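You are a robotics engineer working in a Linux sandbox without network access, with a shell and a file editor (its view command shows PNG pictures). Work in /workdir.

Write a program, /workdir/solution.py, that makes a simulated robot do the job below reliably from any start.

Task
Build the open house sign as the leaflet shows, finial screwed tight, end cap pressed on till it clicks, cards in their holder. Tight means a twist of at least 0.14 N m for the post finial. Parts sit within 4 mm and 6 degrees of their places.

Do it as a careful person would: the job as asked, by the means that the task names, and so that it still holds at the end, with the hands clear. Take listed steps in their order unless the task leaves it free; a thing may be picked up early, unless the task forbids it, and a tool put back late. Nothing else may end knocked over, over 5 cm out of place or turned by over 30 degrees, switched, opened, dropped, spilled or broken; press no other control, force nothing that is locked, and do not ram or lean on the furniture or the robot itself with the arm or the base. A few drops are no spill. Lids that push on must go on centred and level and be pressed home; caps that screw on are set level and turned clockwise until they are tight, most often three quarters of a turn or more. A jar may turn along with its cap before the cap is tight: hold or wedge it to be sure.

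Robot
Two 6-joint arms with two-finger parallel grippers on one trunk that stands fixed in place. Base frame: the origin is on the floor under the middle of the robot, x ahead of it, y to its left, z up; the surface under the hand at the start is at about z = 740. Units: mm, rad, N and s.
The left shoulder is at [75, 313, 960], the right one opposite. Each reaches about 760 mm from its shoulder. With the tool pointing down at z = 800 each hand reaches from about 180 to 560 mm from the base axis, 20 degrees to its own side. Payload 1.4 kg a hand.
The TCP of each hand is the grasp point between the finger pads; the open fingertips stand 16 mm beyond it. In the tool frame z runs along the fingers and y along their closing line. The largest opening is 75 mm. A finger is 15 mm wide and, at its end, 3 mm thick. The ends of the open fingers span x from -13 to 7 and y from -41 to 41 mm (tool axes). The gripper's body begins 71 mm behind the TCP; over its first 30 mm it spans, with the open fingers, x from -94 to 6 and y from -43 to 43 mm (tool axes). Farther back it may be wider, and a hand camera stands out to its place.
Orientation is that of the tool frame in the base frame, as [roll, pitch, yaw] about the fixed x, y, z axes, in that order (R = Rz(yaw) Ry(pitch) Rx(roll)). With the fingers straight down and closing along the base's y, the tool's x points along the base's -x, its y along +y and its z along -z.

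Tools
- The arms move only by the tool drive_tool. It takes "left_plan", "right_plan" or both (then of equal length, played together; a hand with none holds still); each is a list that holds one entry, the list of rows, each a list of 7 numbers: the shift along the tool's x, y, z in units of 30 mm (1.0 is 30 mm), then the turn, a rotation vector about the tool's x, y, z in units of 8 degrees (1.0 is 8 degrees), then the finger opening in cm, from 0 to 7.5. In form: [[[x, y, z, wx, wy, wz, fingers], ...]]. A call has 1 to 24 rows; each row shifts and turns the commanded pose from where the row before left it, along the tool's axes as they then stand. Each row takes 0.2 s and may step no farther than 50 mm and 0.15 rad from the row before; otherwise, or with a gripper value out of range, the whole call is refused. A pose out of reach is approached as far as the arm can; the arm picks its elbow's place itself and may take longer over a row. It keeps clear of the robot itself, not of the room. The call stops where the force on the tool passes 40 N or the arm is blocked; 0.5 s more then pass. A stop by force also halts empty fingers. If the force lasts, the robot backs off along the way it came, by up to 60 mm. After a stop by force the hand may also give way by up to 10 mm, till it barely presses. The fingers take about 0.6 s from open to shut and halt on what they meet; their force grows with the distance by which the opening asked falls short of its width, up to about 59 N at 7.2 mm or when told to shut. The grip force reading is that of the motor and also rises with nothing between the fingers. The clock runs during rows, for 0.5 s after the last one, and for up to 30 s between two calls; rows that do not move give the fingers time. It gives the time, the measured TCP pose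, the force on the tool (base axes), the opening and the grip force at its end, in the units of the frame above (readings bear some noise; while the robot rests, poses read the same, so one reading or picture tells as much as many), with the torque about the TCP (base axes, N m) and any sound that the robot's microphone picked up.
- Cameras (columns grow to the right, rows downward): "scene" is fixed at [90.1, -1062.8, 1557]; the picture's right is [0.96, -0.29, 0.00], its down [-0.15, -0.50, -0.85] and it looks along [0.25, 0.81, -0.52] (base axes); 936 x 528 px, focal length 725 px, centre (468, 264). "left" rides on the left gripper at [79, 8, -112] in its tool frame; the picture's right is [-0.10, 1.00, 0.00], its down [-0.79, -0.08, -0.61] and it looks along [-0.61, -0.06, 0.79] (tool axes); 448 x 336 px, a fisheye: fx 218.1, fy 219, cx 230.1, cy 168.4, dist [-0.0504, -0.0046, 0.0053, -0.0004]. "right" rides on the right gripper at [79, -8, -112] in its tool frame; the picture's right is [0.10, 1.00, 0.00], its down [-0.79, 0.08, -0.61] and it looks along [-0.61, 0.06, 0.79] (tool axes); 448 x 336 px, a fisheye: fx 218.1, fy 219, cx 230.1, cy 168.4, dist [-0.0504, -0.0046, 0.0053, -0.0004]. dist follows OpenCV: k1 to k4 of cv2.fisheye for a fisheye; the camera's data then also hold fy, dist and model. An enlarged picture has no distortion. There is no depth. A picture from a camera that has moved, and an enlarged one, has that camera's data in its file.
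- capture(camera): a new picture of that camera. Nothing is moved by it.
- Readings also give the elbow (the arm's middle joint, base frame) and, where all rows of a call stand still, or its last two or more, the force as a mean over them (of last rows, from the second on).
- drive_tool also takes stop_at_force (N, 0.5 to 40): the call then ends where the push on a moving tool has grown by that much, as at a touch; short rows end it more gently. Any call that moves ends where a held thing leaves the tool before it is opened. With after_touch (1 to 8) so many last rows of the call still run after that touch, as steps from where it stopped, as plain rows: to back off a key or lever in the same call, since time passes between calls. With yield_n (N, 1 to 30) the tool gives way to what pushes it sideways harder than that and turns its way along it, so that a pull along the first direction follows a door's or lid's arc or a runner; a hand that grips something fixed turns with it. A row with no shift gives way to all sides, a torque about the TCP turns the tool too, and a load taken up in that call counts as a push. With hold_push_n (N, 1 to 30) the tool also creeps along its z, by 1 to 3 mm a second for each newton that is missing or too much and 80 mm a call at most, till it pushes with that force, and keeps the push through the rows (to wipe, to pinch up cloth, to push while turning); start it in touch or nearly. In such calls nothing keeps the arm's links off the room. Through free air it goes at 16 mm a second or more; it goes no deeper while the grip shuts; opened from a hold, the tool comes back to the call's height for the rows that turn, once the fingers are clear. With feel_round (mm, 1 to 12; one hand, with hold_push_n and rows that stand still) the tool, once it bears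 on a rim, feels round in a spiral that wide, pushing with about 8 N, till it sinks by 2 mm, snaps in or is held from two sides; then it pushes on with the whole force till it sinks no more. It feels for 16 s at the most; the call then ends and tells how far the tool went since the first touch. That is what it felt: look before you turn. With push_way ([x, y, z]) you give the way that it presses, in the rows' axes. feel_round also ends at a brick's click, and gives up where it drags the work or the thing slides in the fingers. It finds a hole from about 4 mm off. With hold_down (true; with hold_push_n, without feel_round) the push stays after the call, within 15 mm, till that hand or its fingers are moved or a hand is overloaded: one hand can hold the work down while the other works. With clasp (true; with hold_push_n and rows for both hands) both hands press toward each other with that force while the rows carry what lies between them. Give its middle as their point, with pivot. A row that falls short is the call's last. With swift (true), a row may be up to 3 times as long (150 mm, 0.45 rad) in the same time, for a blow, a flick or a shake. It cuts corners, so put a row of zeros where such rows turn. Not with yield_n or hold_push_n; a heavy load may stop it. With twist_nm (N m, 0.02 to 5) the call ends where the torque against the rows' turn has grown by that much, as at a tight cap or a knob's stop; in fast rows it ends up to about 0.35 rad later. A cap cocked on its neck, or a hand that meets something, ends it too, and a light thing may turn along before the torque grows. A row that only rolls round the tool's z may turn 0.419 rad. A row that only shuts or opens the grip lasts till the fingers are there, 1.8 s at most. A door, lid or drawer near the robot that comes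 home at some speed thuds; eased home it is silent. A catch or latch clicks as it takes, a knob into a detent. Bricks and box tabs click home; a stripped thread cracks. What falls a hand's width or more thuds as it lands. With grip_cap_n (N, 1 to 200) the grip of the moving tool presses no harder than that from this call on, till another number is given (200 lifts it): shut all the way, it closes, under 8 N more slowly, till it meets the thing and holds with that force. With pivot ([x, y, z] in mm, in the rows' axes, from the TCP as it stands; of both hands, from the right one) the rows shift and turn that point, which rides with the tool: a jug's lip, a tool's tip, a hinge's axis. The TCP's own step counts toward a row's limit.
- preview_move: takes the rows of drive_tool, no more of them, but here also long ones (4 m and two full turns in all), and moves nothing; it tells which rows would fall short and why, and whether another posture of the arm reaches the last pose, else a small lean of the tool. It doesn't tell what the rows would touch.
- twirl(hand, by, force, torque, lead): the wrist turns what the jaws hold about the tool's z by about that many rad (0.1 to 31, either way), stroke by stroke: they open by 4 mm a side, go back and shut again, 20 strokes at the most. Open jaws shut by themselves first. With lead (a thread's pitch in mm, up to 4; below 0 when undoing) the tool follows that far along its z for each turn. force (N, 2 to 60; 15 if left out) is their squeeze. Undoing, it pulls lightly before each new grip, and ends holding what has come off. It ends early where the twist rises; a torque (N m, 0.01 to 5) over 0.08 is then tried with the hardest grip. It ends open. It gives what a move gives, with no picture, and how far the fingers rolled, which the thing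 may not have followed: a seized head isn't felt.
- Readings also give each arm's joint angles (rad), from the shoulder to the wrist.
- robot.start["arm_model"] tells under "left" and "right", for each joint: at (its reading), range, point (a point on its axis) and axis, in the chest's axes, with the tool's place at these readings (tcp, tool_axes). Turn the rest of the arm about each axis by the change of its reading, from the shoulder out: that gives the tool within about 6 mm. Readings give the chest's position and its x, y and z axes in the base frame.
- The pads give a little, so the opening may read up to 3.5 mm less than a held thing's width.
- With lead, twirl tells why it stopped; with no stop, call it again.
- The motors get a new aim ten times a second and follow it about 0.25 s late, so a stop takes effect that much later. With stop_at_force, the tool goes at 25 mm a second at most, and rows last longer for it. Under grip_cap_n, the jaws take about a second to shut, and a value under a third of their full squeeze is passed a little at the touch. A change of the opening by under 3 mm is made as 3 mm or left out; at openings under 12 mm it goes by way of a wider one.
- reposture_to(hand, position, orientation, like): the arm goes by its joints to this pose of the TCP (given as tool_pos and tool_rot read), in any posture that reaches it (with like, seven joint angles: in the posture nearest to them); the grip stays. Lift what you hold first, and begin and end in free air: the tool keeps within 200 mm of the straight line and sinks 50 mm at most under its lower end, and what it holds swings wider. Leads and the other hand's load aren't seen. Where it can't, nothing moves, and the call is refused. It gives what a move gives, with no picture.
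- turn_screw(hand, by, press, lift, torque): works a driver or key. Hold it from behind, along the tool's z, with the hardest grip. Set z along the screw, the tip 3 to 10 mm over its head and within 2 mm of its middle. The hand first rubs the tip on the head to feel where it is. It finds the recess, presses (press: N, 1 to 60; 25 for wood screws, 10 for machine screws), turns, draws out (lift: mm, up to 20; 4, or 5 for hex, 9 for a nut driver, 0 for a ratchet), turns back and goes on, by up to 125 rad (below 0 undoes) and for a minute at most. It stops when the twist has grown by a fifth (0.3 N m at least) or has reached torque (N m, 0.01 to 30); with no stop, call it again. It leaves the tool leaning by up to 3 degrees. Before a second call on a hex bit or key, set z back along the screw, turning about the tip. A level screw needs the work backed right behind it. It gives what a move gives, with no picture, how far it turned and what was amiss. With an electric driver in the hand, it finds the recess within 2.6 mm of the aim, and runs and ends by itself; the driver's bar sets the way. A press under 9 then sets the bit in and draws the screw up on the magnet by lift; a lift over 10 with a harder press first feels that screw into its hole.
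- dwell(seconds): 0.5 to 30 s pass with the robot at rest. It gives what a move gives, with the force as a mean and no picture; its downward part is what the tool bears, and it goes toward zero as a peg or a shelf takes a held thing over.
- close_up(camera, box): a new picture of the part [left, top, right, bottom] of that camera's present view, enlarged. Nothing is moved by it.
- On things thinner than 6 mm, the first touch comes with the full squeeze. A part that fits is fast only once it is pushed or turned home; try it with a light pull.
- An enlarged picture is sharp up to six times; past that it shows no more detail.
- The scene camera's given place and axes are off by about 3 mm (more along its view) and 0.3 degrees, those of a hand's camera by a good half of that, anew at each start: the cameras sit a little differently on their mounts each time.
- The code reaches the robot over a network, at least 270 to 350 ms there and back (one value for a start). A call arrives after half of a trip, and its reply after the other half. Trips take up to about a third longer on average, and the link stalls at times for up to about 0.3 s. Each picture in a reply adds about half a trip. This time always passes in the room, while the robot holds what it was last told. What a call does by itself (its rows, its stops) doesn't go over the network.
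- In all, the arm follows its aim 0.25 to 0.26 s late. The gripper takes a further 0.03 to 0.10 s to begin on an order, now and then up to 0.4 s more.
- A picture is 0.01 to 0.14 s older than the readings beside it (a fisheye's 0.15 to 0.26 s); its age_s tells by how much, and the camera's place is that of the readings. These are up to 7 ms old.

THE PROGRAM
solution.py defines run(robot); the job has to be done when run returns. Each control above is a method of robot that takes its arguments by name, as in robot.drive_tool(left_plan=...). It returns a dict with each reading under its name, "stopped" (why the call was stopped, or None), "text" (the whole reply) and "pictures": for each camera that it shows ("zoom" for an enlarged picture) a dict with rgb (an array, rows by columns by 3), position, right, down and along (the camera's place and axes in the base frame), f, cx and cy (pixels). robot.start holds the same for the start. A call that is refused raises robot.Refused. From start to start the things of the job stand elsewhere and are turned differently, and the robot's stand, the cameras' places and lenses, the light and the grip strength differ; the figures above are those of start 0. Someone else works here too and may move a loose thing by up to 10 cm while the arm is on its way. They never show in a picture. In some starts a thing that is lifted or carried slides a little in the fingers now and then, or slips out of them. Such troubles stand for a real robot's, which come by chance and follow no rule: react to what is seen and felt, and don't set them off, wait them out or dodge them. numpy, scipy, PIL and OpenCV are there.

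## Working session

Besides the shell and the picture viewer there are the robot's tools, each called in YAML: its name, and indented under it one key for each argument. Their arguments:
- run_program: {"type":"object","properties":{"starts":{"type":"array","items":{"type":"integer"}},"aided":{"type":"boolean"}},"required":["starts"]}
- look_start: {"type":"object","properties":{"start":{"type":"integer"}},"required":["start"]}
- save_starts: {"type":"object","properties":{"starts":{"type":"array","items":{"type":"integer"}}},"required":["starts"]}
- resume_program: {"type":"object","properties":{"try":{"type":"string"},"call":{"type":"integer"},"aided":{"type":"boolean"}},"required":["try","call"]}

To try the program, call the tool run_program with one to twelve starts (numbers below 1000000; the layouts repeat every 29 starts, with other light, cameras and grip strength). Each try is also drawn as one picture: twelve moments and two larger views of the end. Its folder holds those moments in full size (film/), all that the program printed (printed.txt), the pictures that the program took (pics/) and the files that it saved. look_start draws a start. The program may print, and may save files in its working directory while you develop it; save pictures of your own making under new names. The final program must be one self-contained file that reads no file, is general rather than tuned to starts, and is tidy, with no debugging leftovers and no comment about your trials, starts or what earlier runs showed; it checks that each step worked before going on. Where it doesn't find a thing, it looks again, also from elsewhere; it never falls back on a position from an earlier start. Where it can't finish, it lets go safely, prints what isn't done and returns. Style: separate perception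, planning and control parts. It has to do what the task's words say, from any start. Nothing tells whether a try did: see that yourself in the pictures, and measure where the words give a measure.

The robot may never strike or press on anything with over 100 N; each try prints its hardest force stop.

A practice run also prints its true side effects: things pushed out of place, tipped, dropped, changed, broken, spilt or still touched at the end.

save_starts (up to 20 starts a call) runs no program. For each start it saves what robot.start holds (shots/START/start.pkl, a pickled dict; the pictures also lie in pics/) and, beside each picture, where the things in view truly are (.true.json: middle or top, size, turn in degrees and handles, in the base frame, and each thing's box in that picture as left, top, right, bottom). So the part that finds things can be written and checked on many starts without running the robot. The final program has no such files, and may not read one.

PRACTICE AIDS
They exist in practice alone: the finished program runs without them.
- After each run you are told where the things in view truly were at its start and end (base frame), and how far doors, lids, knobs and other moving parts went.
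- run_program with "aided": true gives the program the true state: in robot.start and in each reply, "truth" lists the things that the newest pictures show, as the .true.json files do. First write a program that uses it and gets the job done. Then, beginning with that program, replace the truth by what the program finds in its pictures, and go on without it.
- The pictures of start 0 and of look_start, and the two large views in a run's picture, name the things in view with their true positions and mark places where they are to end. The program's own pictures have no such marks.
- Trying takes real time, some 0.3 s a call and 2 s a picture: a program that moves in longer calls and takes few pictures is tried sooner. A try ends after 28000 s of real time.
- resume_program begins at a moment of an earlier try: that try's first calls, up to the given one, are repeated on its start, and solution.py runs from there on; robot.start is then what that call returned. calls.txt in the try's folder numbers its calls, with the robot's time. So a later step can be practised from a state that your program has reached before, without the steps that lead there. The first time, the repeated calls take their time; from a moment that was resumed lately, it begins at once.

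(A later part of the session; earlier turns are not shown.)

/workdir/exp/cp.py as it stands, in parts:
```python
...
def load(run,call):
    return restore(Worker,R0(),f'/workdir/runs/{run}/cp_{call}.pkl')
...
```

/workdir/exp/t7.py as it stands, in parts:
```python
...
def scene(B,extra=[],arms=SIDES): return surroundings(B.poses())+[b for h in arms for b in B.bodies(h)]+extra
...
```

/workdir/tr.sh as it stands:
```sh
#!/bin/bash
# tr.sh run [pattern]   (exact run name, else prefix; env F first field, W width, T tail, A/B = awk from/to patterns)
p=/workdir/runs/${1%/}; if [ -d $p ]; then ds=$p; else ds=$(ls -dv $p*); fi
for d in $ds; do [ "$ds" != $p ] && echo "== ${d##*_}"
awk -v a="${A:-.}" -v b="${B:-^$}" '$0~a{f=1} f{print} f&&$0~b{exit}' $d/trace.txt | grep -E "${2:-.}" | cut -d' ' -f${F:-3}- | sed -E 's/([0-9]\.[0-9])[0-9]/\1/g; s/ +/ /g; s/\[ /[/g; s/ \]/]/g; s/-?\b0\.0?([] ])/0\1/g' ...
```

```bash
cd /workdir && python3 - <<'E'
import json,glob
for k in (9,):
  d=json.load(open(glob.glob(f'/workdir/shots/{k}/pics/*scene.true.json')[0])); d=d if isinstance(d,list) else d['things']
  for t in d: print(t['name'],t['centre'],t['yaw'],t['size'])
for k in range(15):
  d=json.load(open(glob.glob(f'/workdir/shots/{k}/pics/*scene.true.json')[0])); d=d if isinstance(d,list) else d['things']
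  print(k,[(t['name'][:6],t['centre'][:2],t['yaw']) for t in d if t['name'] in('card holder','sales card pack')])
import cv2
im=cv2.imread(glob.glob('/workdir/shots/9/pics/*scene.png')[0]); cv2.imwrite('v/a.png',cv2.resize(im[140:480,300:800],None,fx=2,fy=2,interpolation=cv2.INTER_CUBIC))
E
H=30 ./tr.sh mock9 'BASE|holder|cards'; cat exp/t7.py; sed -n 75,160p src/20_kin.py
```

```text
sign post [387.0, 138.0, 754.0] -96.0 [28.0, 28.0, 211.0]
sign arm [393.0, -191.0, 754.0] -81.0 [28.0, 16.0, 252.0]
brass locking peg [451.0, -114.0, 760.0] -161.0 [16.0, 16.0, 40.0]
hanging sign panel [616.0, 225.0, 806.0] -89.0 [130.0, 25.0, 123.0]
rider strip [573.0, 250.0, 764.0] -89.0 [84.0, 5.0, 32.0]
card holder [697.0, 48.0, 754.0] -122.0 [98.0, 26.0, 28.0]
sales card pack [468.0, 87.0, 765.0] 73.0 [89.0, 13.0, 51.0]
arm end cap [680.0, -139.0, 749.0] 170.0 [30.0, 30.0, 19.0]
post finial [476.0, -239.0, 755.0] -162.0 [32.0, 32.0, 42.0]
sign base [570.0, -25.0, 768.0] -90.0 [260.0, 130.0, 56.0]
sign parts rack [574.0, 224.0, 749.0] -89.0 [160.0, 130.0, 18.0]
0 [('card h', [449.0, -250.0], 50.0), ('sales ', [659.0, 284.0], 125.0)]
1 [('card h', [390.0, -526.0], 82.0), ('sales ', [607.0, -115.0], 46.0)]
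2 [('card h', [530.0, -337.0], 94.0), ('sales ', [286.0, -137.0], -83.0)]
3 [('card h', [267.0, -99.0], -95.0), ('sales ', [651.0, 265.0], 27.0)]
4 [('card h', [269.0, -182.0], -110.0), ('sales ', [640.0, 17.0], 137.0)]
5 [('card h', [567.0, -302.0], 23.0), ('sales ', [661.0, 243.0], 174.0)]
6 [('card h', [515.0, -479.0], -99.0), ('sales ', [704.0, -115.0], 145.0)]
7 [('card h', [496.0, -323.0], 78.0), ('sales ', [658.0, 108.0], 18.0)]
8 [('card h', [362.0, -406.0], -134.0), ('sales ', [346.0, 304.0], 57.0)]
9 [('card h', [697.0, 48.0], -122.0), ('sales ', [468.0, 87.0], 73.0)]
10 [('card h', [608.0, -280.0], 97.0), ('sales ', [552.0, 308.0], 148.0)]
11 [('card h', [617.0, -326.0], 92.0), ('sales ', [542.0, 207.0], -178.0)]
12 [('card h', [549.0, -297.0], -113.0), ('sales ', [449.0, 231.0], -73.0)]
13 [('card h', [661.0, -282.0], 116.0), ('sales ', [696.0, 20.0], 43.0)]
14 [('card h', [629.0, -275.0], -147.0), ('sales ', [333.0, 292.0], -150.0)]
SURVEYED ['base 0mm 0deg', 'rack 0mm 0deg', 'leaflet', 'panel 1mm 0deg', 'rider 0mm 0deg', 'holder 0mm 0deg', 'arm 0mm 0deg', 'post 0mm 0deg', 'cards 
BASE [-21. 0 -6.]
MOVE holder shove None inf 2.0 staging
TROUBLE no way is found to bring the holder to its place
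MOVE holder shove None inf 2.0 staging
TROUBLE no way is found to bring the holder to its place
MOVE holder shove None inf 2.0 staging
TROUBLE no way is found to bring the holder to its place
MOVE holder shove None inf 2.0 staging
TROUBLE no way is found to bring the holder to its place
MOVE holder shove None inf 2.0 staging
TROUBLE no way is found to bring the holder to its place
MOVE holder shove None inf 2.0 staging
TROUBLE no way is found to bring the holder to its place
import sys,pickle,time; sys.path.insert(0,'/workdir')
import solution as S
from solution import *
S.trace=print
def tb(k,i=1): return pickle.load(open(f'/workdir/runs/mock{k}/tb{i}.pkl','rb'))
COL=np.array([(255,255,255)]*12); 
for p,c in ((GREEN,(90,130,95)),(WHITE,(240,240,240)),(BROWN,(110,65,45)),(TAN,(210,165,105)),(BRASS,(220,190,60)),(TEAL,(30,110,130)),(RED,(200,40,40)),(BLACK,(50,50,55)),(LABEL,(230,210,150)),(ANY,(130,130,150))): COL[p]=c
def draw(things,eye,at,f=520,n=380):
    a=unit(np.subtract(at,eye)); r=unit(np.cross(a,Z+.01*X)); F=pose(eye,np.c_[r,np.cross(a,r),a])
    u=np.arange(n)-n/2; R=unit(np.stack([*np.meshgrid(u,u),np.full((n,n),f)],-1)).reshape(-1,3)
    d,p=cast([(s,inv(F)@T) for s,T in things],R); d=np.minimum(d,5e3).reshape(n,n); im=COL[p].reshape(n,n,3).astype(float)
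    P=(R*d.reshape(-1,1)).reshape(n,n,3); N=unit(np.cross(np.gradient(P,axis=0),np.gradient(P,axis=1)))
    return (im*(.45+.55*np.abs(N@unit((.3,.5,.8))))[...,None]).astype('u1')
def scene(B,extra=[],arms=SIDES): return surroundings(B.poses())+[b for h in arms for b in B.bodies(h)]+extra
def save(ims,c=4):
    ims=ims+[ims[0]*0]*(-len(ims)%c if len(ims)>c else 0); cv2.imwrite('/workdir/v/a.png',np.vstack([np.hstack(ims[i:i+c]) for i in range(0,len(ims),c)])[...,::-1])
    def __init__(self, side, start):
        model = start["arm_model"][side]
        mirror = -1 if side == "left" else 1
        self.origin = np.array(start["chest position"]) + np.array(model["point"][0]) * (1, 1, 0)
        self.signs = np.array([mirror, 1, 1, 1, -mirror, mirror])
        ends = self.angles(np.transpose(model["range"]))
        self.low, self.high = ends.min(0), ends.max(0)
        self.straight = -np.arctan2(self.LINKS[3, 0], self.LINKS[3, 2])
        self.low[2] = self.straight + self.LEAST_FOLD
        self.flaws = np.zeros(16)

    def angles(self, readings):
        return (np.array(readings)[..., self.READ_INDEX] - self.READ_ZERO) * self.signs

    def foot(self):
        return pose(self.origin) @ screw(self.flaws[6:12])

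    def chain(self, angles):
        frame, out = self.foot(), []
        for j, axis in enumerate(self.AXES):
            frame = frame @ pose(self.LINKS[j], axis_turns(axis, angles[..., j]))
            out.append(frame)
        return out + [frame @ self.TOOL]

    def loads(self, q):
        """The torques (N m) that the arm's weight puts on its joints."""
        frames, torques = self.chain(q), np.zeros(q.shape)
        for link, weight, at in self.WEIGHTS:
            centre = (frames[link] @ pose(at))[..., :3, 3]
            for j in range(1, min(link, 4) + 1):
                lever, axis = centre - frames[j][..., :3, 3], frames[j][..., :3, self.AXES[j]]
                torques[..., j] += weight / 1000 * (lever[..., 0] * axis[..., 1] - lever[..., 1] * axis[..., 0])
        return torques

    def play(self, q):
        """How far the joints truly are from their readings."""
        return self.flaws[:6] + self.loads(q) * np.r_[0, self.flaws[12:], 0] if self.flaws.any() else 0.0

    def frames(self, q):
        """The frames of the six links and of the tool."""
        q = np.asarray(q, float)
        return self.chain(q + self.play(q))

    def tool(self, q):
        return self.frames(q)[-1]

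    def bodies(self, q, gap, boom=True):
        frames = self.frames(q)
        return [(shape, frames[link]) for link, shape in LIMBS.items()] + hand_bodies(frames[-1], gap, boom)

    def jacobian(self, q, point=None):
        """The tool's twist (shift of a point or the TCP, then turn) for a unit turn of each joint."""
        frames = self.frames(q)
        point = frames[-1][..., :3, 3] if point is None else point
        return np.stack([np.concatenate([np.cross(f[..., :3, a], point - f[..., :3, 3]), f[..., :3, a]], -1)
                         for f, a in zip(frames, self.AXES)], -1)

    def compliance(self, q, point):
        """How far a point that moves with the tool gives way for each newton."""
        levers = self.jacobian(q, point)[..., :3, :]
        return levers / self.STIFFNESS @ np.swapaxes(levers, -1, -2)

    def solve(self, tool):
        """Joint angles for tool poses, and the room left to the nearest limit (below 0: out of reach)."""
        wrist = inv(self.foot()) @ tool @ inv(self.TOOL)
        at = wrist[..., :3, 3]
        yaw = np.arctan2(at[..., 1], at[..., 0])
        axes = axis_turns(2, -yaw) @ wrist[..., :3, :3]
        pitch = np.arctan2(-axes[..., 2, 0], axes[..., 0, 0])
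        bend = np.arcsin(np.clip(axes[..., 1, 0], -1, 1))
        roll = np.arctan2(-axes[..., 1, 2], axes[..., 1, 1])
        out = np.hypot(at[..., 0], at[..., 1]) - self.LINKS[1, 0] - self.LINKS[4, 0] * np.cos(pitch)
        up = at[..., 2] + self.LINKS[4, 0] * np.sin(pitch)
        upper, fore = self.LINKS[2, 2], norm(self.LINKS[3])
        cosine = (out ** 2 + up ** 2 - upper ** 2 - fore ** 2) / (2 * upper * fore)
        fold = np.arccos(np.clip(cosine, -1, 1))
        shoulder = np.arctan2(out, up) - np.arctan2(fore * np.sin(fold), upper + fore * np.cos(fold))
        elbow = fold + self.straight
        angles = np.stack([yaw, shoulder, elbow, wrap(pitch - shoulder - elbow), bend, roll], -1)
        q = angles - self.play(angles - self.play(angles))
        room = np.minimum(q - self.low, self.high - q).min(-1)
        return q, np.minimum(room, np.where(cosine < 1, np.inf, 1 - self.LEAST_FOLD - cosine))
```

View /workdir/v/a.png

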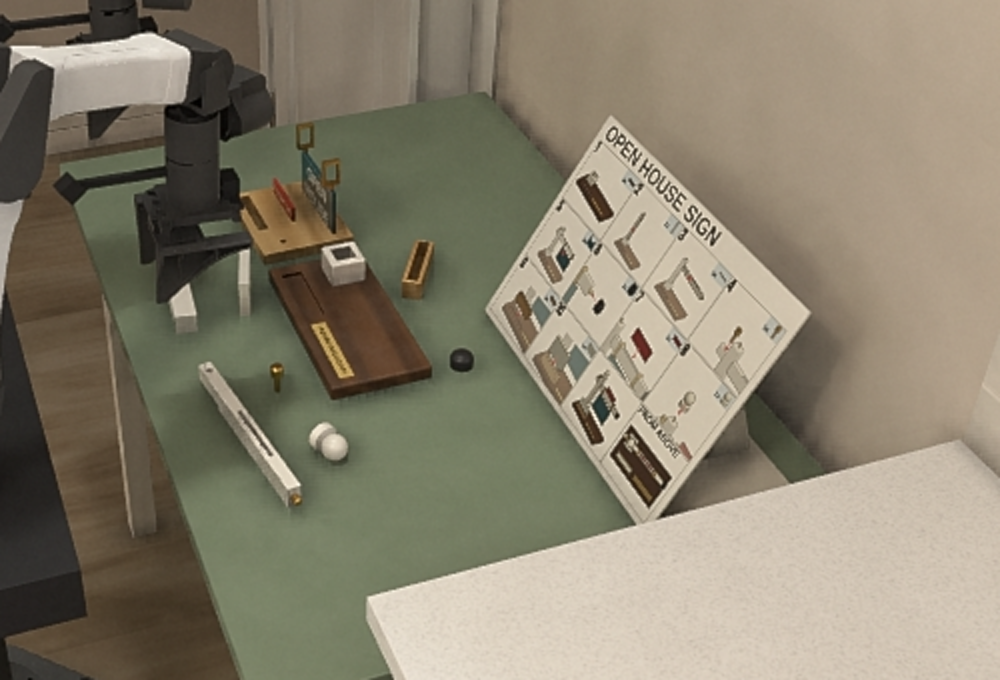

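```bash
cd /workdir && for f in runs/0[23]*/trace.txt; do n=$(grep -c 'MOVE.* take' $f); grep -E 'MOVE|slipped out|left the tool|thud|FIND|PLACED|END' $f | awk -v f=${f:5:12} -v n=$n '/MOVE/{m=$0} /TROUBLE.*(slipped out|left the tool)/{split(m,a," "); printf "\n%s takes=%s %s %s:",f,n,a[4],a[5]; k=a[4]; c=0} k&&$3=="FIND"&&$4==k&&c++<3{printf " find %.2f %s",$5,$7} k&&$3=="PLACED"&&$4==k{printf " PLACED"; k=""}'; done; echo; cat runs/0[23]*/trace.txt | grep -c 'MOVE.* take'; ls -d runs/0[23]* | wc -l; cat runs/0[23]*/trace.txt | grep TROUBLE | cut -d' ' -f4- | sed -E 's/[0-9]+/N/' | sort | uniq -c | sort -rn | head -30
```

```text
037_start11/ takes=3 post place: find 0.75 2mm PLACED
037_start8/t takes=3 post place: find 0.82 4mm PLACED
038_start0/t takes=3 finial place: find 0.69 5mm PLACED
038_start8/t takes=3 post place: find 0.78 5mm PLACED
039_start1/t takes=10 rider hand: find 0.83 5mm PLACED
173
60
      6 the rider doesn't go in
      6 no way is found to bring the holder to its place
      4 the right arm finds no free way
      4 the cap doesn't click
      4 a move was stopped: stopped in row N (right hand): the held thing left the tool; the commanded pose is now the measured one
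      3 the sign isn't where it was
      3 the right hand met something
      3 the peg doesn't go in
      3 the base isn't found
      2 the right hand can't reach that far
      2 the post doesn't go in
      2 the left hand met something
      2 the finial doesn't get tight
      2 no way is found to bring the peg to its place
      1 the post doesn't go home
      1 the panel doesn't go in
      1 the panel doesn't go home
      1 the panel doesn't get to its place
      1 the arm isn't where it was
      1 the arm doesn't go in
      1 the arm doesn't go home
      1 something holds the right hand off its way
      1 something holds the left hand off its way
      1 a move was stopped: stopped in row N (left hand): the held thing left the tool; the commanded pose is now the measured one
```

```bash
cd /workdir && for r in 037_start11 037_start8 038_start0 038_start8 039_start1; do echo == $r; grep -E 'MOVE|left the tool|thud|held \[|steer' runs/$r/trace.txt | grep -B4 -m1 'TROUBLE.*left the tool' | cut -c1-210; done; for r in 037_start8 038_start8 037_start11; do grep -E "MOVE post" runs/$r/trace.txt | cut -c1-80; done; sed -n 1,200p src/10_shape.py | grep -n "def \|class "; sed -n '/def hole/,/def outline/p' src/10_shape.py
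```

```text
== 037_start11
61 115s steer 0 [ 0.14 -0.32 -0.01] [-0.01  0.04 -0.22]
66 121s held [ 0.42  0.78 -0.17  0.1   0.03  0.28]
66 121s MOVE post place left 0.3
67 124s TEXT drive_tool stopped in row 5 (left hand): the held thing left the tool; the commanded pose is now the measured one
68 124s TROUBLE a move was stopped: stopped in row 5 (left hand): the held thing left the tool; the commanded pose is now the measured one
== 037_start8
54 105s steer 0 [0.39 0.13 0.71] [ 0.09 -0.29 -0.12]
59 112s held [ 0.9   0.25 -0.84  1.31  5.08  0.01]
59 112s MOVE post place right 3.48
60 115s TEXT drive_tool stopped in row 6 (right hand): the held thing left the tool; the commanded pose is now the measured one
61 115s TROUBLE a move was stopped: stopped in row 6 (right hand): the held thing left the tool; the commanded pose is now the measured one
== 038_start0
101 151s steer 0 [ 0.93 -0.05  0.51] [ 0.06  0.11 -0.28]
107 161s held [-0.41 -0.31  0.23  0.03 -0.08 -1.39]
107 161s MOVE finial place right 0.92
109 172s TEXT drive_tool heard: thud | stopped in row 14 (right hand): the held thing left the tool; the commanded pose is now the measured one
110 173s TROUBLE a move was stopped: stopped in row 14 (right hand): the held thing left the tool; the commanded pose is now the measured one
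== 038_start8
56 91s steer 0 [-0.59 -1.02 -1.15] [-0.5   0.22 -0.35]
61 98s held [-1.74 -0.41 -3.95 -0.47  4.38 -0.26]
61 98s MOVE post place right 3.53
62 101s TEXT drive_tool stopped in row 6 (right hand): the held thing left the tool; the commanded pose is now the measured one
63 101s TROUBLE a move was stopped: stopped in row 6 (right hand): the held thing left the tool; the commanded pose is now the measured one
== 039_start1
765 1354s steer 0 [ 0.13 -1.4  -0.84] [-0.    0.32 -0.2 ]
766 1355s steer 0 [0.08 0.83 0.59] [0.08 0.11 0.09]
767 1356s steer 0 [0.22 0.92 1.01] [0.09 0.06 0.09]
769 1359s TEXT drive_tool heard: thud | stopped in row 1 (right hand): the held thing left the tool; the commanded pose is now the measured one
770 1359s TROUBLE a move was stopped: stopped in row 1 (right hand): the held thing left the tool; the commanded pose is now the measured one
44 95s MOVE post take right 6.79
59 112s MOVE post place right 3.48
96 150s MOVE post take right 6.36
112 164s MOVE post place right 3.08
44 80s MOVE post take right 6.81
61 98s MOVE post place right 3.53
98 142s MOVE post take left 9.71
115 165s MOVE post hand over left 7.82
135 200s MOVE post place right 0.0
213 335s MOVE post place right 0.0
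52 106s MOVE post take left 5.5
66 121s MOVE post place left 0.3
99 158s MOVE post take left 6.84
116 175s MOVE post place left 0.0
8:def corners(low, high):
12:def circle(count):
17:def carve(low, high, cut_low, cut_high):
32:class Shape:
40:    def __init__(self):
45:    def solid(self, points, paint):
58:    def rows(points, tangents, normal_a, normal_b, fillet, number):
62:    def edge(self, points, tangents, normal_a, normal_b, fillet=0.0):
66:    def line(self, start, end, normal_a, normal_b, fillet=0.0):
71:    def block(self, low, high, paint, fillet=0.0, pockets=()):
91:    def sticker(self, low, high, paint, normal):
98:    def ring(self, frame, radius, normal_a, normal_b, fillet=0.0):
107:    def hole(self, at, normal, radius):
110:    def rod(self, frame, profile, paint, fillet=0.0):
121:    def dome(self, centre, radii, paint):
127:    def wedge(self, points, paint):
137:    def rims(self, eye):
160:    def outline(self, eye):
173:    def cast(self, eye, rays):
188:    def distance(self, points):
193:    def skin(self, spacing):
    def hole(self, at, normal, radius):
        return self.ring(pose(at, rot(swing(Z, normal))), radius, (0, np.sign(normal.sum())), (-1, 0))

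    def rod(self, frame, profile, paint, fillet=0.0):
        """A convex turned piece round a frame's z; the profile lists (radius, height) upward."""
        profile = np.array(profile, float)
        steps = unit(np.diff(profile, axis=0))
        normals = [(0, -1), *zip(steps[:, 1], -steps[:, 0]), (0, 1)]
        for k, (radius, height) in enumerate(profile):
            self.ring(frame @ pose(height * Z), radius, normals[k], normals[k + 1], fillet)
            if k and radius == profile[k - 1, 0]:
                self.rods.append((frame, radius, np.arange(profile[k - 1, 1] + 0.7, height - 0.5, self.STEP)))
        return self.solid(apply(frame, np.vstack([r * circle(14) + h * Z for r, h in profile])), paint)

    def dome(self, centre, radii, paint):
        """An ellipsoid."""
        self.domes.append((np.array(centre, float), np.array(radii, float)))
        globe = [np.cos(a) * circle(12) + np.sin(a) * Z for a in np.linspace(-1.35, 1.35, 7)]
        return self.solid(centre + np.vstack(globe) * radii, paint)

    def wedge(self, points, paint):
        """The convex hull of points, with its sharp edges."""
        hull = ConvexHull(points)
        for a, neighbours in enumerate(hull.neighbors):
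            for b in neighbours[neighbours > a]:
                if hull.equations[a, :3] @ hull.equations[b, :3] < 0.9:
                    ends = hull.points[np.intersect1d(hull.simplices[a], hull.simplices[b])]
                    self.line(*ends, hull.equations[a, :3], hull.equations[b, :3])
        return self.solid(hull.points, paint)

    def rims(self, eye):
        """Edge points where the round faces turn away from an eye."""
        rows = []
        for frame, radius, heights in self.rods:
            seen = apply(inv(frame), eye)
            for side in (-1, 1) if norm(seen[:2]) > radius else ():
                angle = np.arctan2(seen[1], seen[0]) + side * np.arccos(radius / norm(seen[:2]))
                out = frame[:3, :2] @ (np.cos(angle), np.sin(angle))
                points = frame[:3, 3] + radius * out + heights[:, None] * frame[:3, 2]
                sight = unit(eye - points)
                rows.append(self.rows(points, frame[:3, 2], out + sight, out - sight, 0, -1 - len(rows)))
        for centre, radii in self.domes:
            seen = (eye - centre) / radii
            near = min(1 / norm(seen), 1.0)
            around = circle(int(2 * np.pi * radii.max() / self.STEP)) @ rot(swing(Z, unit(seen))).T
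            for arc in np.array_split(around, 6):
                out = near * unit(seen) + np.sqrt(1 - near ** 2) * arc
                points, normals = centre + out * radii, unit(out / radii)
                sight = unit(eye - points)
                rows.append(self.rows(points, np.cross(normals, sight), normals + sight, normals - sight, 0,
                                      -1 - len(rows)))
        return rows

    def outline(self, eye):
```

```bash
cd /workdir && for s in 1 3 7; do grep -E "fit#.* (rider|cards|panel) " runs/039_start$s/trace.txt | awk '{print $3,$4}' | tr '\n' ' ' | sed 's/fit#//g' | cut -c1-700; echo; done; grep -E "MOVE rider|PLACED rider" runs/039_start1/trace.txt
```

```text
9 panel 10 rider 14 cards 22 panel 24 rider 25 cards 34 panel 36 rider 37 cards 113 panel 115 panel 117 panel 118 panel 119 panel 121 panel 123 panel 125 panel 127 panel 129 panel 131 panel 133 panel 135 panel 137 panel 139 panel 141 panel 145 panel 147 panel 151 panel 153 panel 157 panel 159 panel 163 panel 165 panel 169 panel 171 panel 175 panel 178 rider 180 cards 186 panel 188 panel 192 panel 194 panel 198 panel 200 panel 204 panel 206 panel 226 rider 228 rider 230 rider 231 rider 232 rider 238 rider 239 rider 240 rider 242 cards 245 rider 247 rider 249 rider 250 rider 251 rider 253 rider 255 rider 257 rider 259 rider 261 rider 263 rider 265 rider 308 cards 310 cards 312 cards 313 cards 

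15 panel 16 rider 23 cards 32 rider 33 panel 36 cards 70 panel 71 rider 80 cards 88 rider 89 panel 92 cards 148 panel 150 panel 152 panel 153 panel 154 panel 156 panel 158 panel 160 panel 162 panel 164 panel 166 panel 168 panel 170 panel 172 panel 174 panel 176 panel 178 panel 180 panel 211 rider 213 cards 231 rider 233 cards 251 rider 253 cards 268 rider 270 rider 272 rider 274 rider 276 rider 278 rider 280 rider 282 rider 284 rider 286 rider 288 rider 290 rider 292 rider 294 rider 296 rider 298 rider 346 cards 348 cards 350 cards 352 cards 354 cards 356 cards 358 cards 360 cards 

8 panel 9 rider 13 cards 20 rider 21 panel 22 cards 32 rider 33 panel 34 cards 42 cards 44 cards 46 cards 48 cards 50 cards 116 panel 118 panel 120 panel 121 panel 122 panel 124 panel 126 panel 128 panel 130 panel 132 panel 134 panel 136 panel 138 panel 140 panel 142 panel 144 panel 146 panel 150 panel 152 panel 156 panel 158 panel 190 rider 192 cards 213 rider 215 rider 217 rider 218 rider 219 rider 221 rider 223 rider 225 rider 227 rider 229 rider 231 rider 288 cards 290 cards 292 cards 294 cards 296 cards 298 cards 300 cards 302 cards 

740 1318s MOVE rider take left 14.31  
753 1334s MOVE rider hand over left 12.47  
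794 1389s MOVE rider take right 14.52 2.0 
812 1407s MOVE rider hand over right 9.28  
833 1444s MOVE rider place left 0.9  
875 1535s PLACED rider 0.33 1.24 0.36
```

```bash
cd /workdir && python3 sheet.py v/a.png 2 0.9 runs/039_start1/f{238,239,024,025}.jpg runs/039_start7/f{013,034}.jpg; cat sheet.py | head -20
```

```text
import sys
from PIL import Image, ImageDraw
def sheet(paths,out,cols=3,scale=1.0,labels=None):
    ims=[Image.open(p).convert('RGB') if isinstance(p,str) else p for p in paths]
    w=int(max(i.width for i in ims)*scale);h=int(max(i.height for i in ims)*scale)
    rows=(len(ims)+cols-1)//cols
    S=Image.new('RGB',(w*cols,h*rows))
    for k,i in enumerate(ims):
        i=i.resize((int(i.width*scale),int(i.height*scale)),Image.LANCZOS)
        d=ImageDraw.Draw(i); d.text((3,3),labels[k] if labels else (paths[k][-28:] if isinstance(paths[k],str) else str(k)),fill=(255,255,0))
        S.paste(i,((k%cols)*w,(k//cols)*h))
    S.save(out)
if __name__=='__main__':
    sheet(sys.argv[4:],sys.argv[1],int(sys.argv[2]),float(sys.argv[3]))
```

View /workdir/v/a.png

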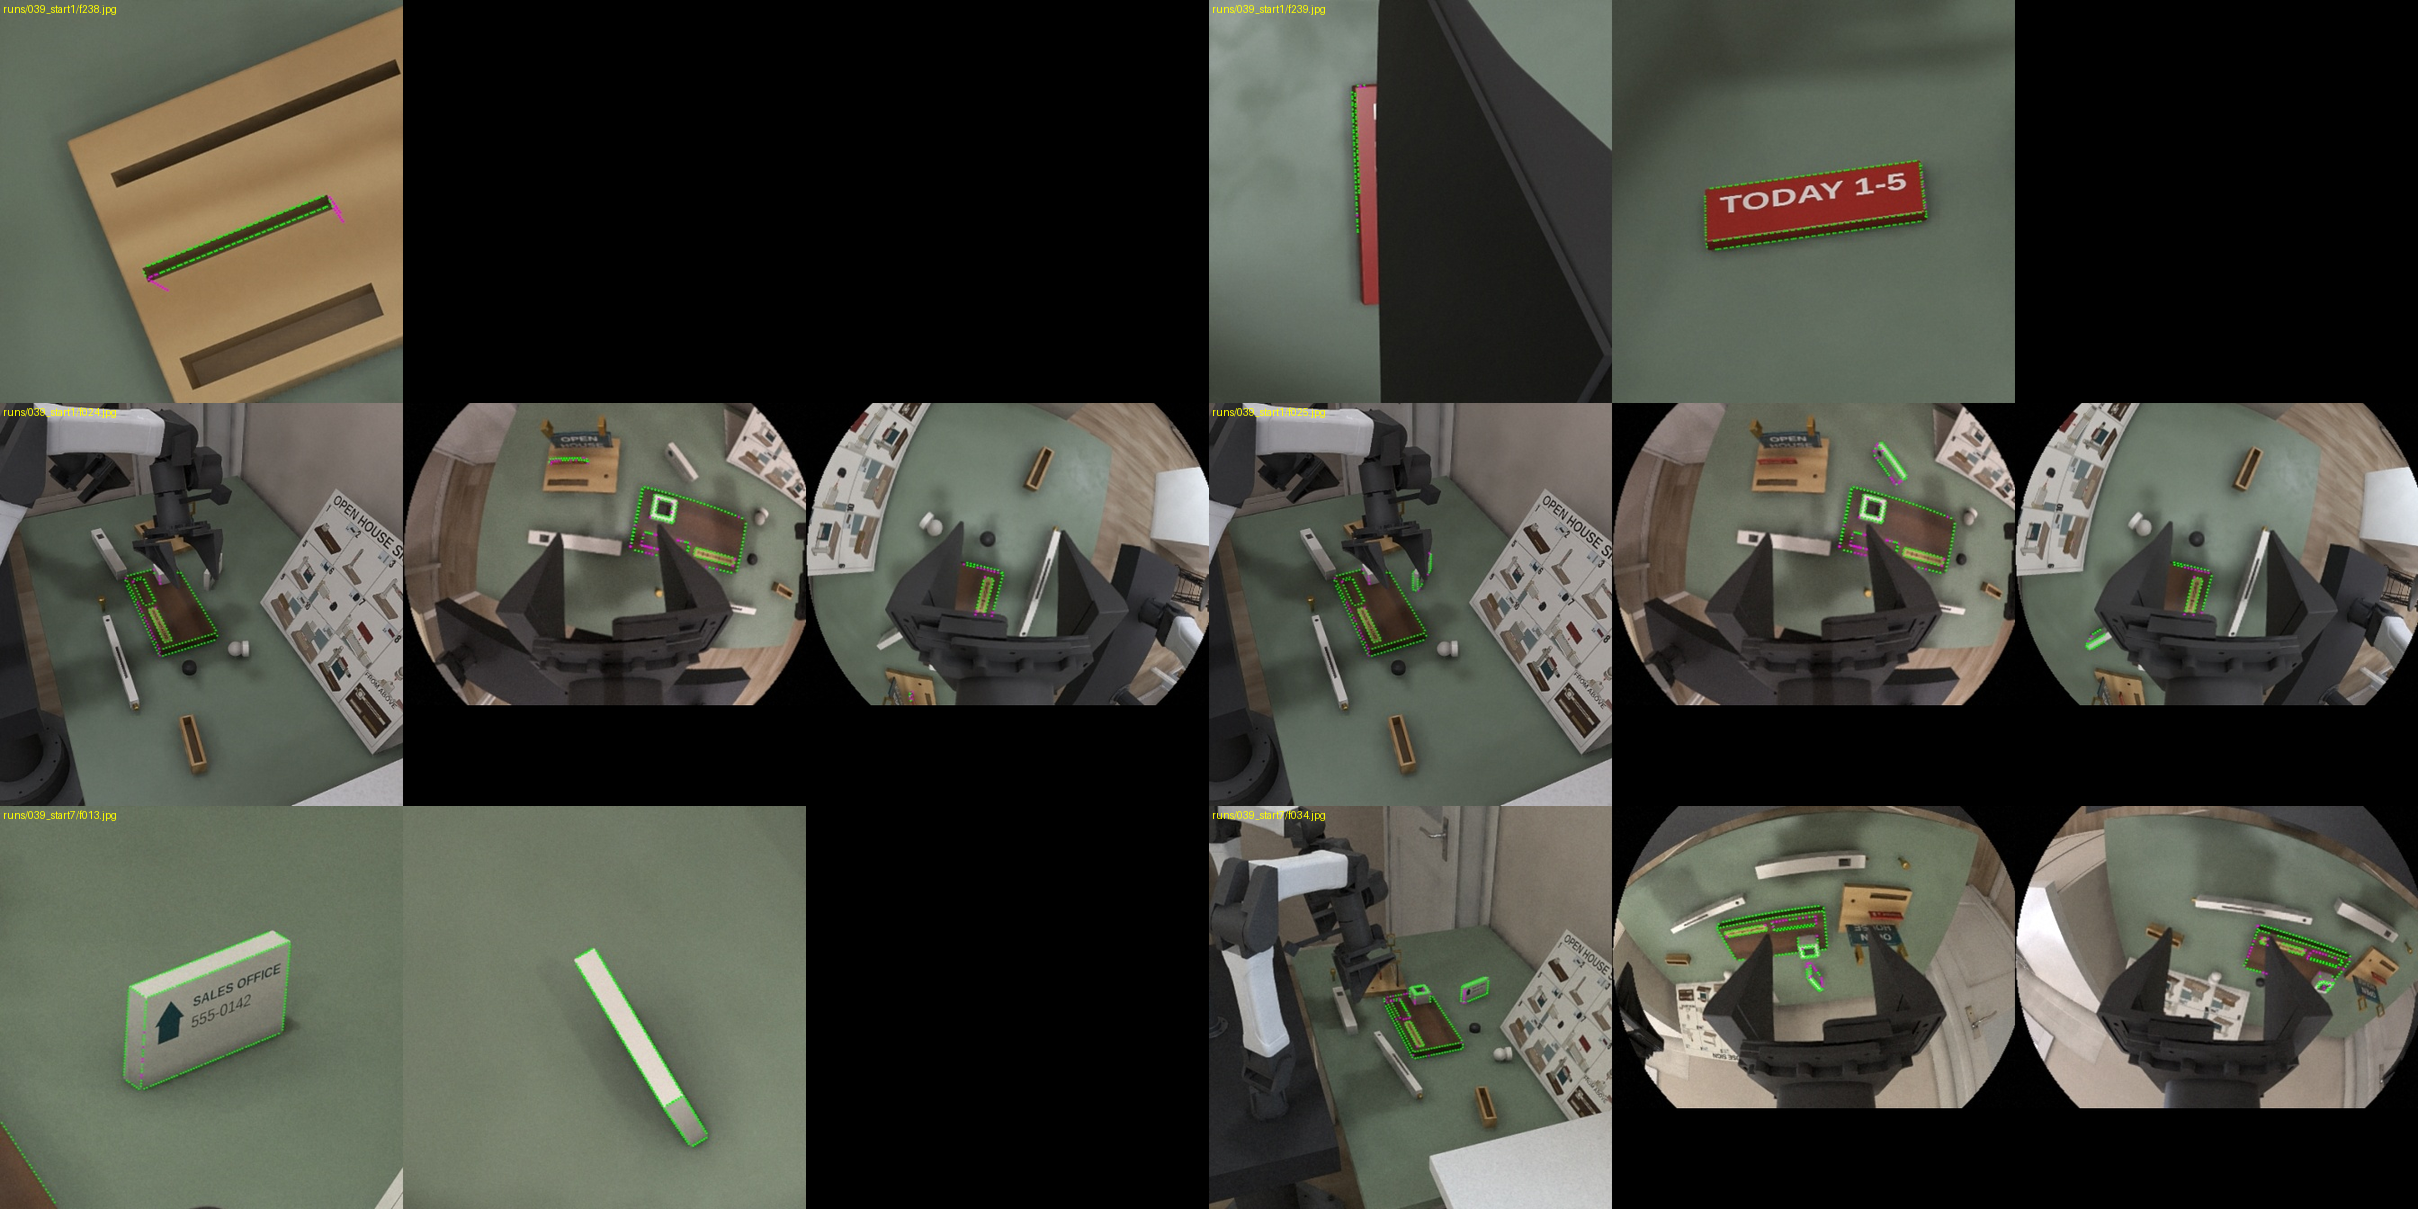

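```bash
cd /workdir && for s in 0 1 2 3 5 7 9 13; do echo -n "$s: "; grep ENTERED runs/039_start$s/trace.txt | awk '{printf "%s%s ",$4,$5}'; echo; done; A="MOVE rider place" B="TROUBLE" F=1 H=26 W=120 ./tr.sh 039_start0 'press|edge|seen'; A="^390 " B="^434 " F=1 H=26 W=120 ./tr.sh 039_start1 'press|released|seen|MOVE'; sed -n '/def viewpoints/,$p' src/52_path.py
```

```text
0: post2 arm0 peg1 panel0 panel0 cap0 
1: post2 arm0 peg2 panel0 panel0 cap0 rider0 finial0 holder0 cards0 
2: post0 arm1 arm0 peg2 panel0 panel0 cap0 rider1 finial0 holder0 cards0 
3: post2 arm0 peg4 panel0 panel0 cap0 cap0 cap0 cap0 rider4 finial0 holder0 cards0 
5: post0 arm0 peg1 panel0 panel0 cap0 rider0 finial0 holder0 cards0 
7: post2 arm0 peg1 panel0 panel0 cap0 cap0 rider0 finial0 holder0 cards0 
9: post2 arm2 peg0 panel0 panel0 panel3 
13: post0 arm0 arm1 peg2 panel0 panel0 cap0 rider0 finial0 holder0 cards0 
499 985s seen -12.3 [4.4 -1.6 0] [1.2 -1.3 -0.2]
507 997s seen -3.2 [0 0.8 0] [-0.5 0.4 0.8]
510 1009s edge [-42. 2.5 0] -> 0.7 [1.6 2.6 0.1]
511 1015s press 4.7 2.5 1.5 -> 0.9 [0 3.1 0.1] [0.9 -0.7 0.4] [-4.7, 0.5, 1.3]
515 1022s seen -0.5 [2.9 2.7 0.1] [0.3 -0.7 1.3]
525 1040s seen -10.0 [-0.5 1.7 0] [0.5 -0.2 -0.4]
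530 1055s edge [-42. 2.5 0] -> 2.8 [5.2 1.3 0]
531 1061s press 6.8 2.5 1.5 -> 2.5 [3.7 0.8 0] [1.2 -1.2 0.4] [-3.5, 0.0, 3.2]
535 1068s seen 0 [2.5 0.2 0] [0.1 -1.1 -0.2]
544 1084s seen -6.3 [0.4 -0.3 0] [1.9 0 -0.2]
547 1098s edge [-42. -2.5 0] -> 0.7 [2.3 2.6 0]
548 1105s press 4.7 2.5 1.5 -> 0 [1.5 1.6 0] [1.2 -1.0 0.5] [-5.5, 0.3, 3.1]
552 1111s seen -2.5 [2.0 2.5 0.1] [-0.2 -0.8 0.1]
561 1127s seen -7.0 [-1.3 -0.7 0] [1.3 0.2 -0.9]
564 1139s edge [-42. -2.5 0] -> 1.0 [1.1 2.6 0]
565 1145s press 5.0 2.5 1.5 -> 0.1 [1.8 2.2 0] [1.6 -1.3 0.7] [-3.9, 0.9, 3.4]
569 1152s seen -2.5 [1.3 3.3 0.1] [0.1 -0.9 0.2]
578 1168s seen -8.3 [-3.5 0.5 0] [1.3 0.3 -0.5]
584 1179s press 3.0 1 0 -> -0.5 [0.2 0.9 0] [0.7 -0.3 0.3] [1.3, -2.5, 6.0]
585 1186s press 3.4 2.5 1.5 -> 1.0 [0.8 1.3 0] [1.0 -0.5 0.3] [-2.6, -0.5, 3.4]
589 1193s seen -2.3 [1.8 1.5 0] [-0.1 -0.3 0]
598 1211s seen -7.5 [-0.5 -2.3 0] [0.2 0.4 -0.5]
602 1224s edge [42. 2.5 0] -> 1.3 [0.3 1.8 0]
603 1231s press 5.3 2.5 1.5 -> 0.7 [0.3 2.5 0] [1.3 -0.7 0.4] [-5.2, 0.1, 4.5]
607 1237s seen -1.1 [0.3 1.5 0] [1.6 -0.7 0.4]
616 1253s seen -7.0 [-1.4 -1.3 0] [0 0.7 -0.3]
390 832s seen 116.6 [0.5 0 0] [0.2 0.5 -0.1]
391 835s press 128.4 1.5 0 -> 131.0 [-0.2 0 -1.0] [0.3 0.1 0.2] [-0.8, -0.7, -2.7]
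392 838s press 143.0 1.5 0 -> 144.9 [-0.7 0 -1.5] [0.2 0.2 0.2] [6.1, -1.0, -0.7]
393 840s press 156.9 1.5 0 -> 160.5 [-1.1 0 -1.1] [0.2 0.1 0.1] [7.1, -1.1, -0.3]
397 845s seen 160.1 [0.5 0 -0.6] [-0.5 0.9 0.6]
398 847s released at [-4.9 0 2.1 -0.3 -0.5 0.7]
405 857s MOVE reseat panel -3.8 0.3 0.0
422 874s press 157.5 1.5 0 -> 158.9 [1.0 0 0.4] [0.2 0 0.1] [0.6, -0.3, -1.9]
426 880s seen 161.2 [0.9 0 -1.3] [0.5 0.6 -0.2]
427 883s released at [-2.3 2.3 1.4 -0.3 0.3 -0.6]
def viewpoints(belief, side, spots, hiding, keep_off, liking, reach=(170, 330)):
    """Joint angles, best first, from which a hand's camera sees spots.

    hiding may hide the spots, keep_off must not be touched, liking rates unit directions toward the camera.
    """
    arm, random, centre = belief.arms[side], np.random.default_rng(1), spots.mean(0)
    ways = unit(random.normal(size=(6000, 3)))
    distances = reach[0] + (reach[1] - reach[0]) * random.exponential(0.6, len(ways))
    eyes = centre + ways * distances[:, None]
    q, room = arm.solve(gazes(belief.local[f"{side} camera"], eyes, centre, random.uniform(-2.2, 2.2, len(ways))))
    q, ways, distances, eyes = (values[room > 0.08] for values in (q, ways, distances, eyes))
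    seen = np.mean([cast([(shape, shifted(frame, -spot)) for shape, frame in hiding], unit(eyes - spot))[0] > distances
                    for spot in spots], 0)
    merit = 4 * seen + liking(ways) - distances / 220 - norm((q - belief.q[side]) * JOINT_LEVERS) / 2500
    q = q[np.argsort(-merit)[:300]]
    return q[(Space(keep_off).of_arm(arm, q, WIDEST) >= AMPLE - 3) & (CLUTTER.of_arm(arm, q, WIDEST) > 0)]
```

```bash
cd /workdir && for s in 1 3 7; do A="MOVE post place" B="ENTERED" H=26 W=100 ./tr.sh 039_start$s 'press|edge|seen' | grep -v "seen -[5-9]\|seen -1[0-9]"; done; for s in 3 2 13; do echo; A="MOVE peg place" B="ENTERED" H=70 W=100 ./tr.sh 039_start$s 'press|steer -2.5|seen' | grep -v "seen -[5-9]\|seen -1[0-9]" | cut -d']' -f1; done
```

```text
edge [14. 14. 0] -> 1.9 [6.8 -3.5 0]
press 5.9 2.5 1.5 -> 2.5 [5.5 -1.5 0] [-0.6 -1.0 0] [-5.6, 3.8, 3.7]
seen 0.4 [6.0 -0.4 0] [-0.2 -0.9 0]
edge [14. 14. 0] -> 1.7 [6.1 -4.4 0]
press 5.7 2.5 1.5 -> 1.2 [5.0 -3.9 0] [-0.5 -1.2 0] [-6.1, 3.6, 0.9]
seen -0.3 [6.0 -3.5 0] [-0.4 -1.2 0]
edge [14. -14. 0] -> 8.1 [0.9 1.4 0]
seen 7.8 [-0.1 -0.1 0] [0.3 0 0]
edge [14. 14. 0] -> 0.2 [11.8 -3.3 0]
press 4.2 2.5 1.5 -> 1.5 [9.8 -2. 0] [-0.5 -1.5 -0.2] [-4.0, 1.3, 1.0]
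seen -1.3 [10.3 -1.8 0] [-1.0 -1.9 -0.1]
edge [14. 14. 0] -> 1.0 [5.5 -4.0 0]
press 5.0 2.5 1.5 -> 1.5 [2.4 -3.7 0] [-0.3 -1.0 -0.2] [-4.4, 0.3, 2.3]
seen -1.2 [3.3 -3.6 0] [-1.0 -1.3 -0.1]
edge [14. -14. 0] -> 10.2 [1.1 1.1 0]
seen 11.1 [-0.2 -0.4 0] [0 -0.5 -0.3]
edge [14. 14. 0] -> 2.8 [9.1 -4.3 0]
press 6.8 2.5 1.5 -> 3.0 [3.7 -1.7 0] [-0.4 -0.8 -0.1] [-5.6, 0.4, 1.7]
seen 1.0 [3.4 0.7 0] [-0.6 -1.2 0.2]
edge [14. 14. 0] -> 2.5 [10.5 -4.4 0]
press 6.5 2.5 1.5 -> 3.5 [8.1 -1.0 0] [-0.5 -1.8 -0.1] [-5.5, -0.6, 1.2]
seen 1.5 [7.0 -0.2 0] [-0.5 -2.2 -0.1]
edge [14. -14. 0] -> 11.8 [0.4 1.6 0]
seen 10.3 [0 -0.2 0] [0.3 -0.4 0]

steer -2.5 [-0.1 -0.6 -0.2
steer -2.5 [0.8 0 -0.1
steer -2.5 [0.8 0 -0.1
steer -2.5 [0.8 0 -0.1
press 3.0 1 0 -> 0.3 [-0.3 -1.5 0
press 4.3 2.5 1.5 -> 1.2 [0 -1.3 0
seen 0.2 [-0.4 -1.1 0
steer -2.5 [-1.6 -1.0 0.2
steer -2.5 [-1.6 -1.0 -1.4
steer -2.5 [-0.5 -0.3 -1.3
steer -2.5 [-0.4 0 -1.3
press 3.0 1 1 -> 1.0 [3.7 0.7 0
press 5.0 2.5 1.5 -> 1.8 [3.3 -1.0 0
seen 0.1 [2.9 -0.5 0
steer -2.5 [0.3 -1.2 0.7
steer -2.5 [0.2 -0.9 -1.0
steer -2.5 [0.7 0 -0.9
steer -2.5 [0.7 0 -0.9
press 3.0 1 0 -> 1.0 [-0.2 -0.7 0
press 5.0 2.5 1.5 -> 2.5 [-0.4 -1.1 0
seen 0.2 [-0.3 -0.4 0
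steer -2.5 [-0.8 -1.1 0
steer -2.5 [-0.3 -1.1 0
steer -2.5 [-0.3 -1.1 0
steer -2.5 [-0.2 0 -0.6
press 3.0 1 1 -> 1.0 [0.5 -0.9 0
press 5.0 2.5 1.5 -> 2.4 [0.4 -1.4 0
seen 0.2 [0.3 -0.3 0
steer -2.5 [-0.5 -0.4 0
steer -2.5 [0 -0.4 0
press 3.0 1 0 -> 6.2 [-0.5 0.9 0
press 10.2 2.5 1.5 -> 15.3 [0.4 2.4 0
seen 15.0 [0.2 2.0 0

seen -4.5 [0.5 0.6 0
steer -2.5 [-0.3 0 -1.6
press 3.0 1 0 -> 0.5 [-0.1 0.1 0
press 4.5 2.5 1.5 -> 1.5 [1.4 -1.3 0
seen 0.6 [1.0 -1.0 0
steer -2.5 [-0.9 0.3 -1.1
steer -2.5 [-1.3 -0.7 -1.9
steer -2.5 [-0.1 -1.0 -0.9
steer -2.5 [-0.1 -1.0 -0.9
press 3.0 1 1 -> 0 [1.6 0.7 0
press 4.0 2.5 1.5 -> 1.8 [0.5 -0.5 0
seen 0.4 [2.3 0 0
steer -2.5 [-0.7 -0.7 2.2
steer -2.5 [1.1 -1.4 0.4
steer -2.5 [0.9 -0.2 -0.5
steer -2.5 [0.9 -0.2 -0.5
press 3.0 1 0 -> 6.2 [-0.6 1.1 0
press 10.2 2.5 1.5 -> 21.4 [-1.1 3.4 0
seen 22.5 [-0.5 1.9 0

steer -2.5 [-0.6 -0.3 -0.5
steer -2.5 [-0.2 0.1 -0.5
press 3.0 1 0 -> 1.8 [1.4 1.8 0
press 5.8 2.5 1.5 -> 1.9 [1.2 -1.3 0
seen 0.3 [0.7 0.2 0
seen -4.2 [-0.8 0.4 0
steer -2.5 [1. 1.0 0.4
steer -2.5 [0 0.6 -0.8
press 3.0 1 1 -> 0.6 [1.9 -0.6 0
press 4.6 2.5 1.5 -> 2.4 [2.8 -1.3 0
seen 0.3 [4.0 0.2 0
steer -2.5 [-0.7 -0.4 -0.4
steer -2.5 [-0.7 0.2 -1.2
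steer -2.5 [-0.2 -0.1 -0.9
press 3.0 1 0 -> 2.3 [-1.2 -1.0 0
press 6.3 2.5 1.5 -> 17.5 [-3.6 1.1 0
seen 18.1 [0.2 2.3 0
```

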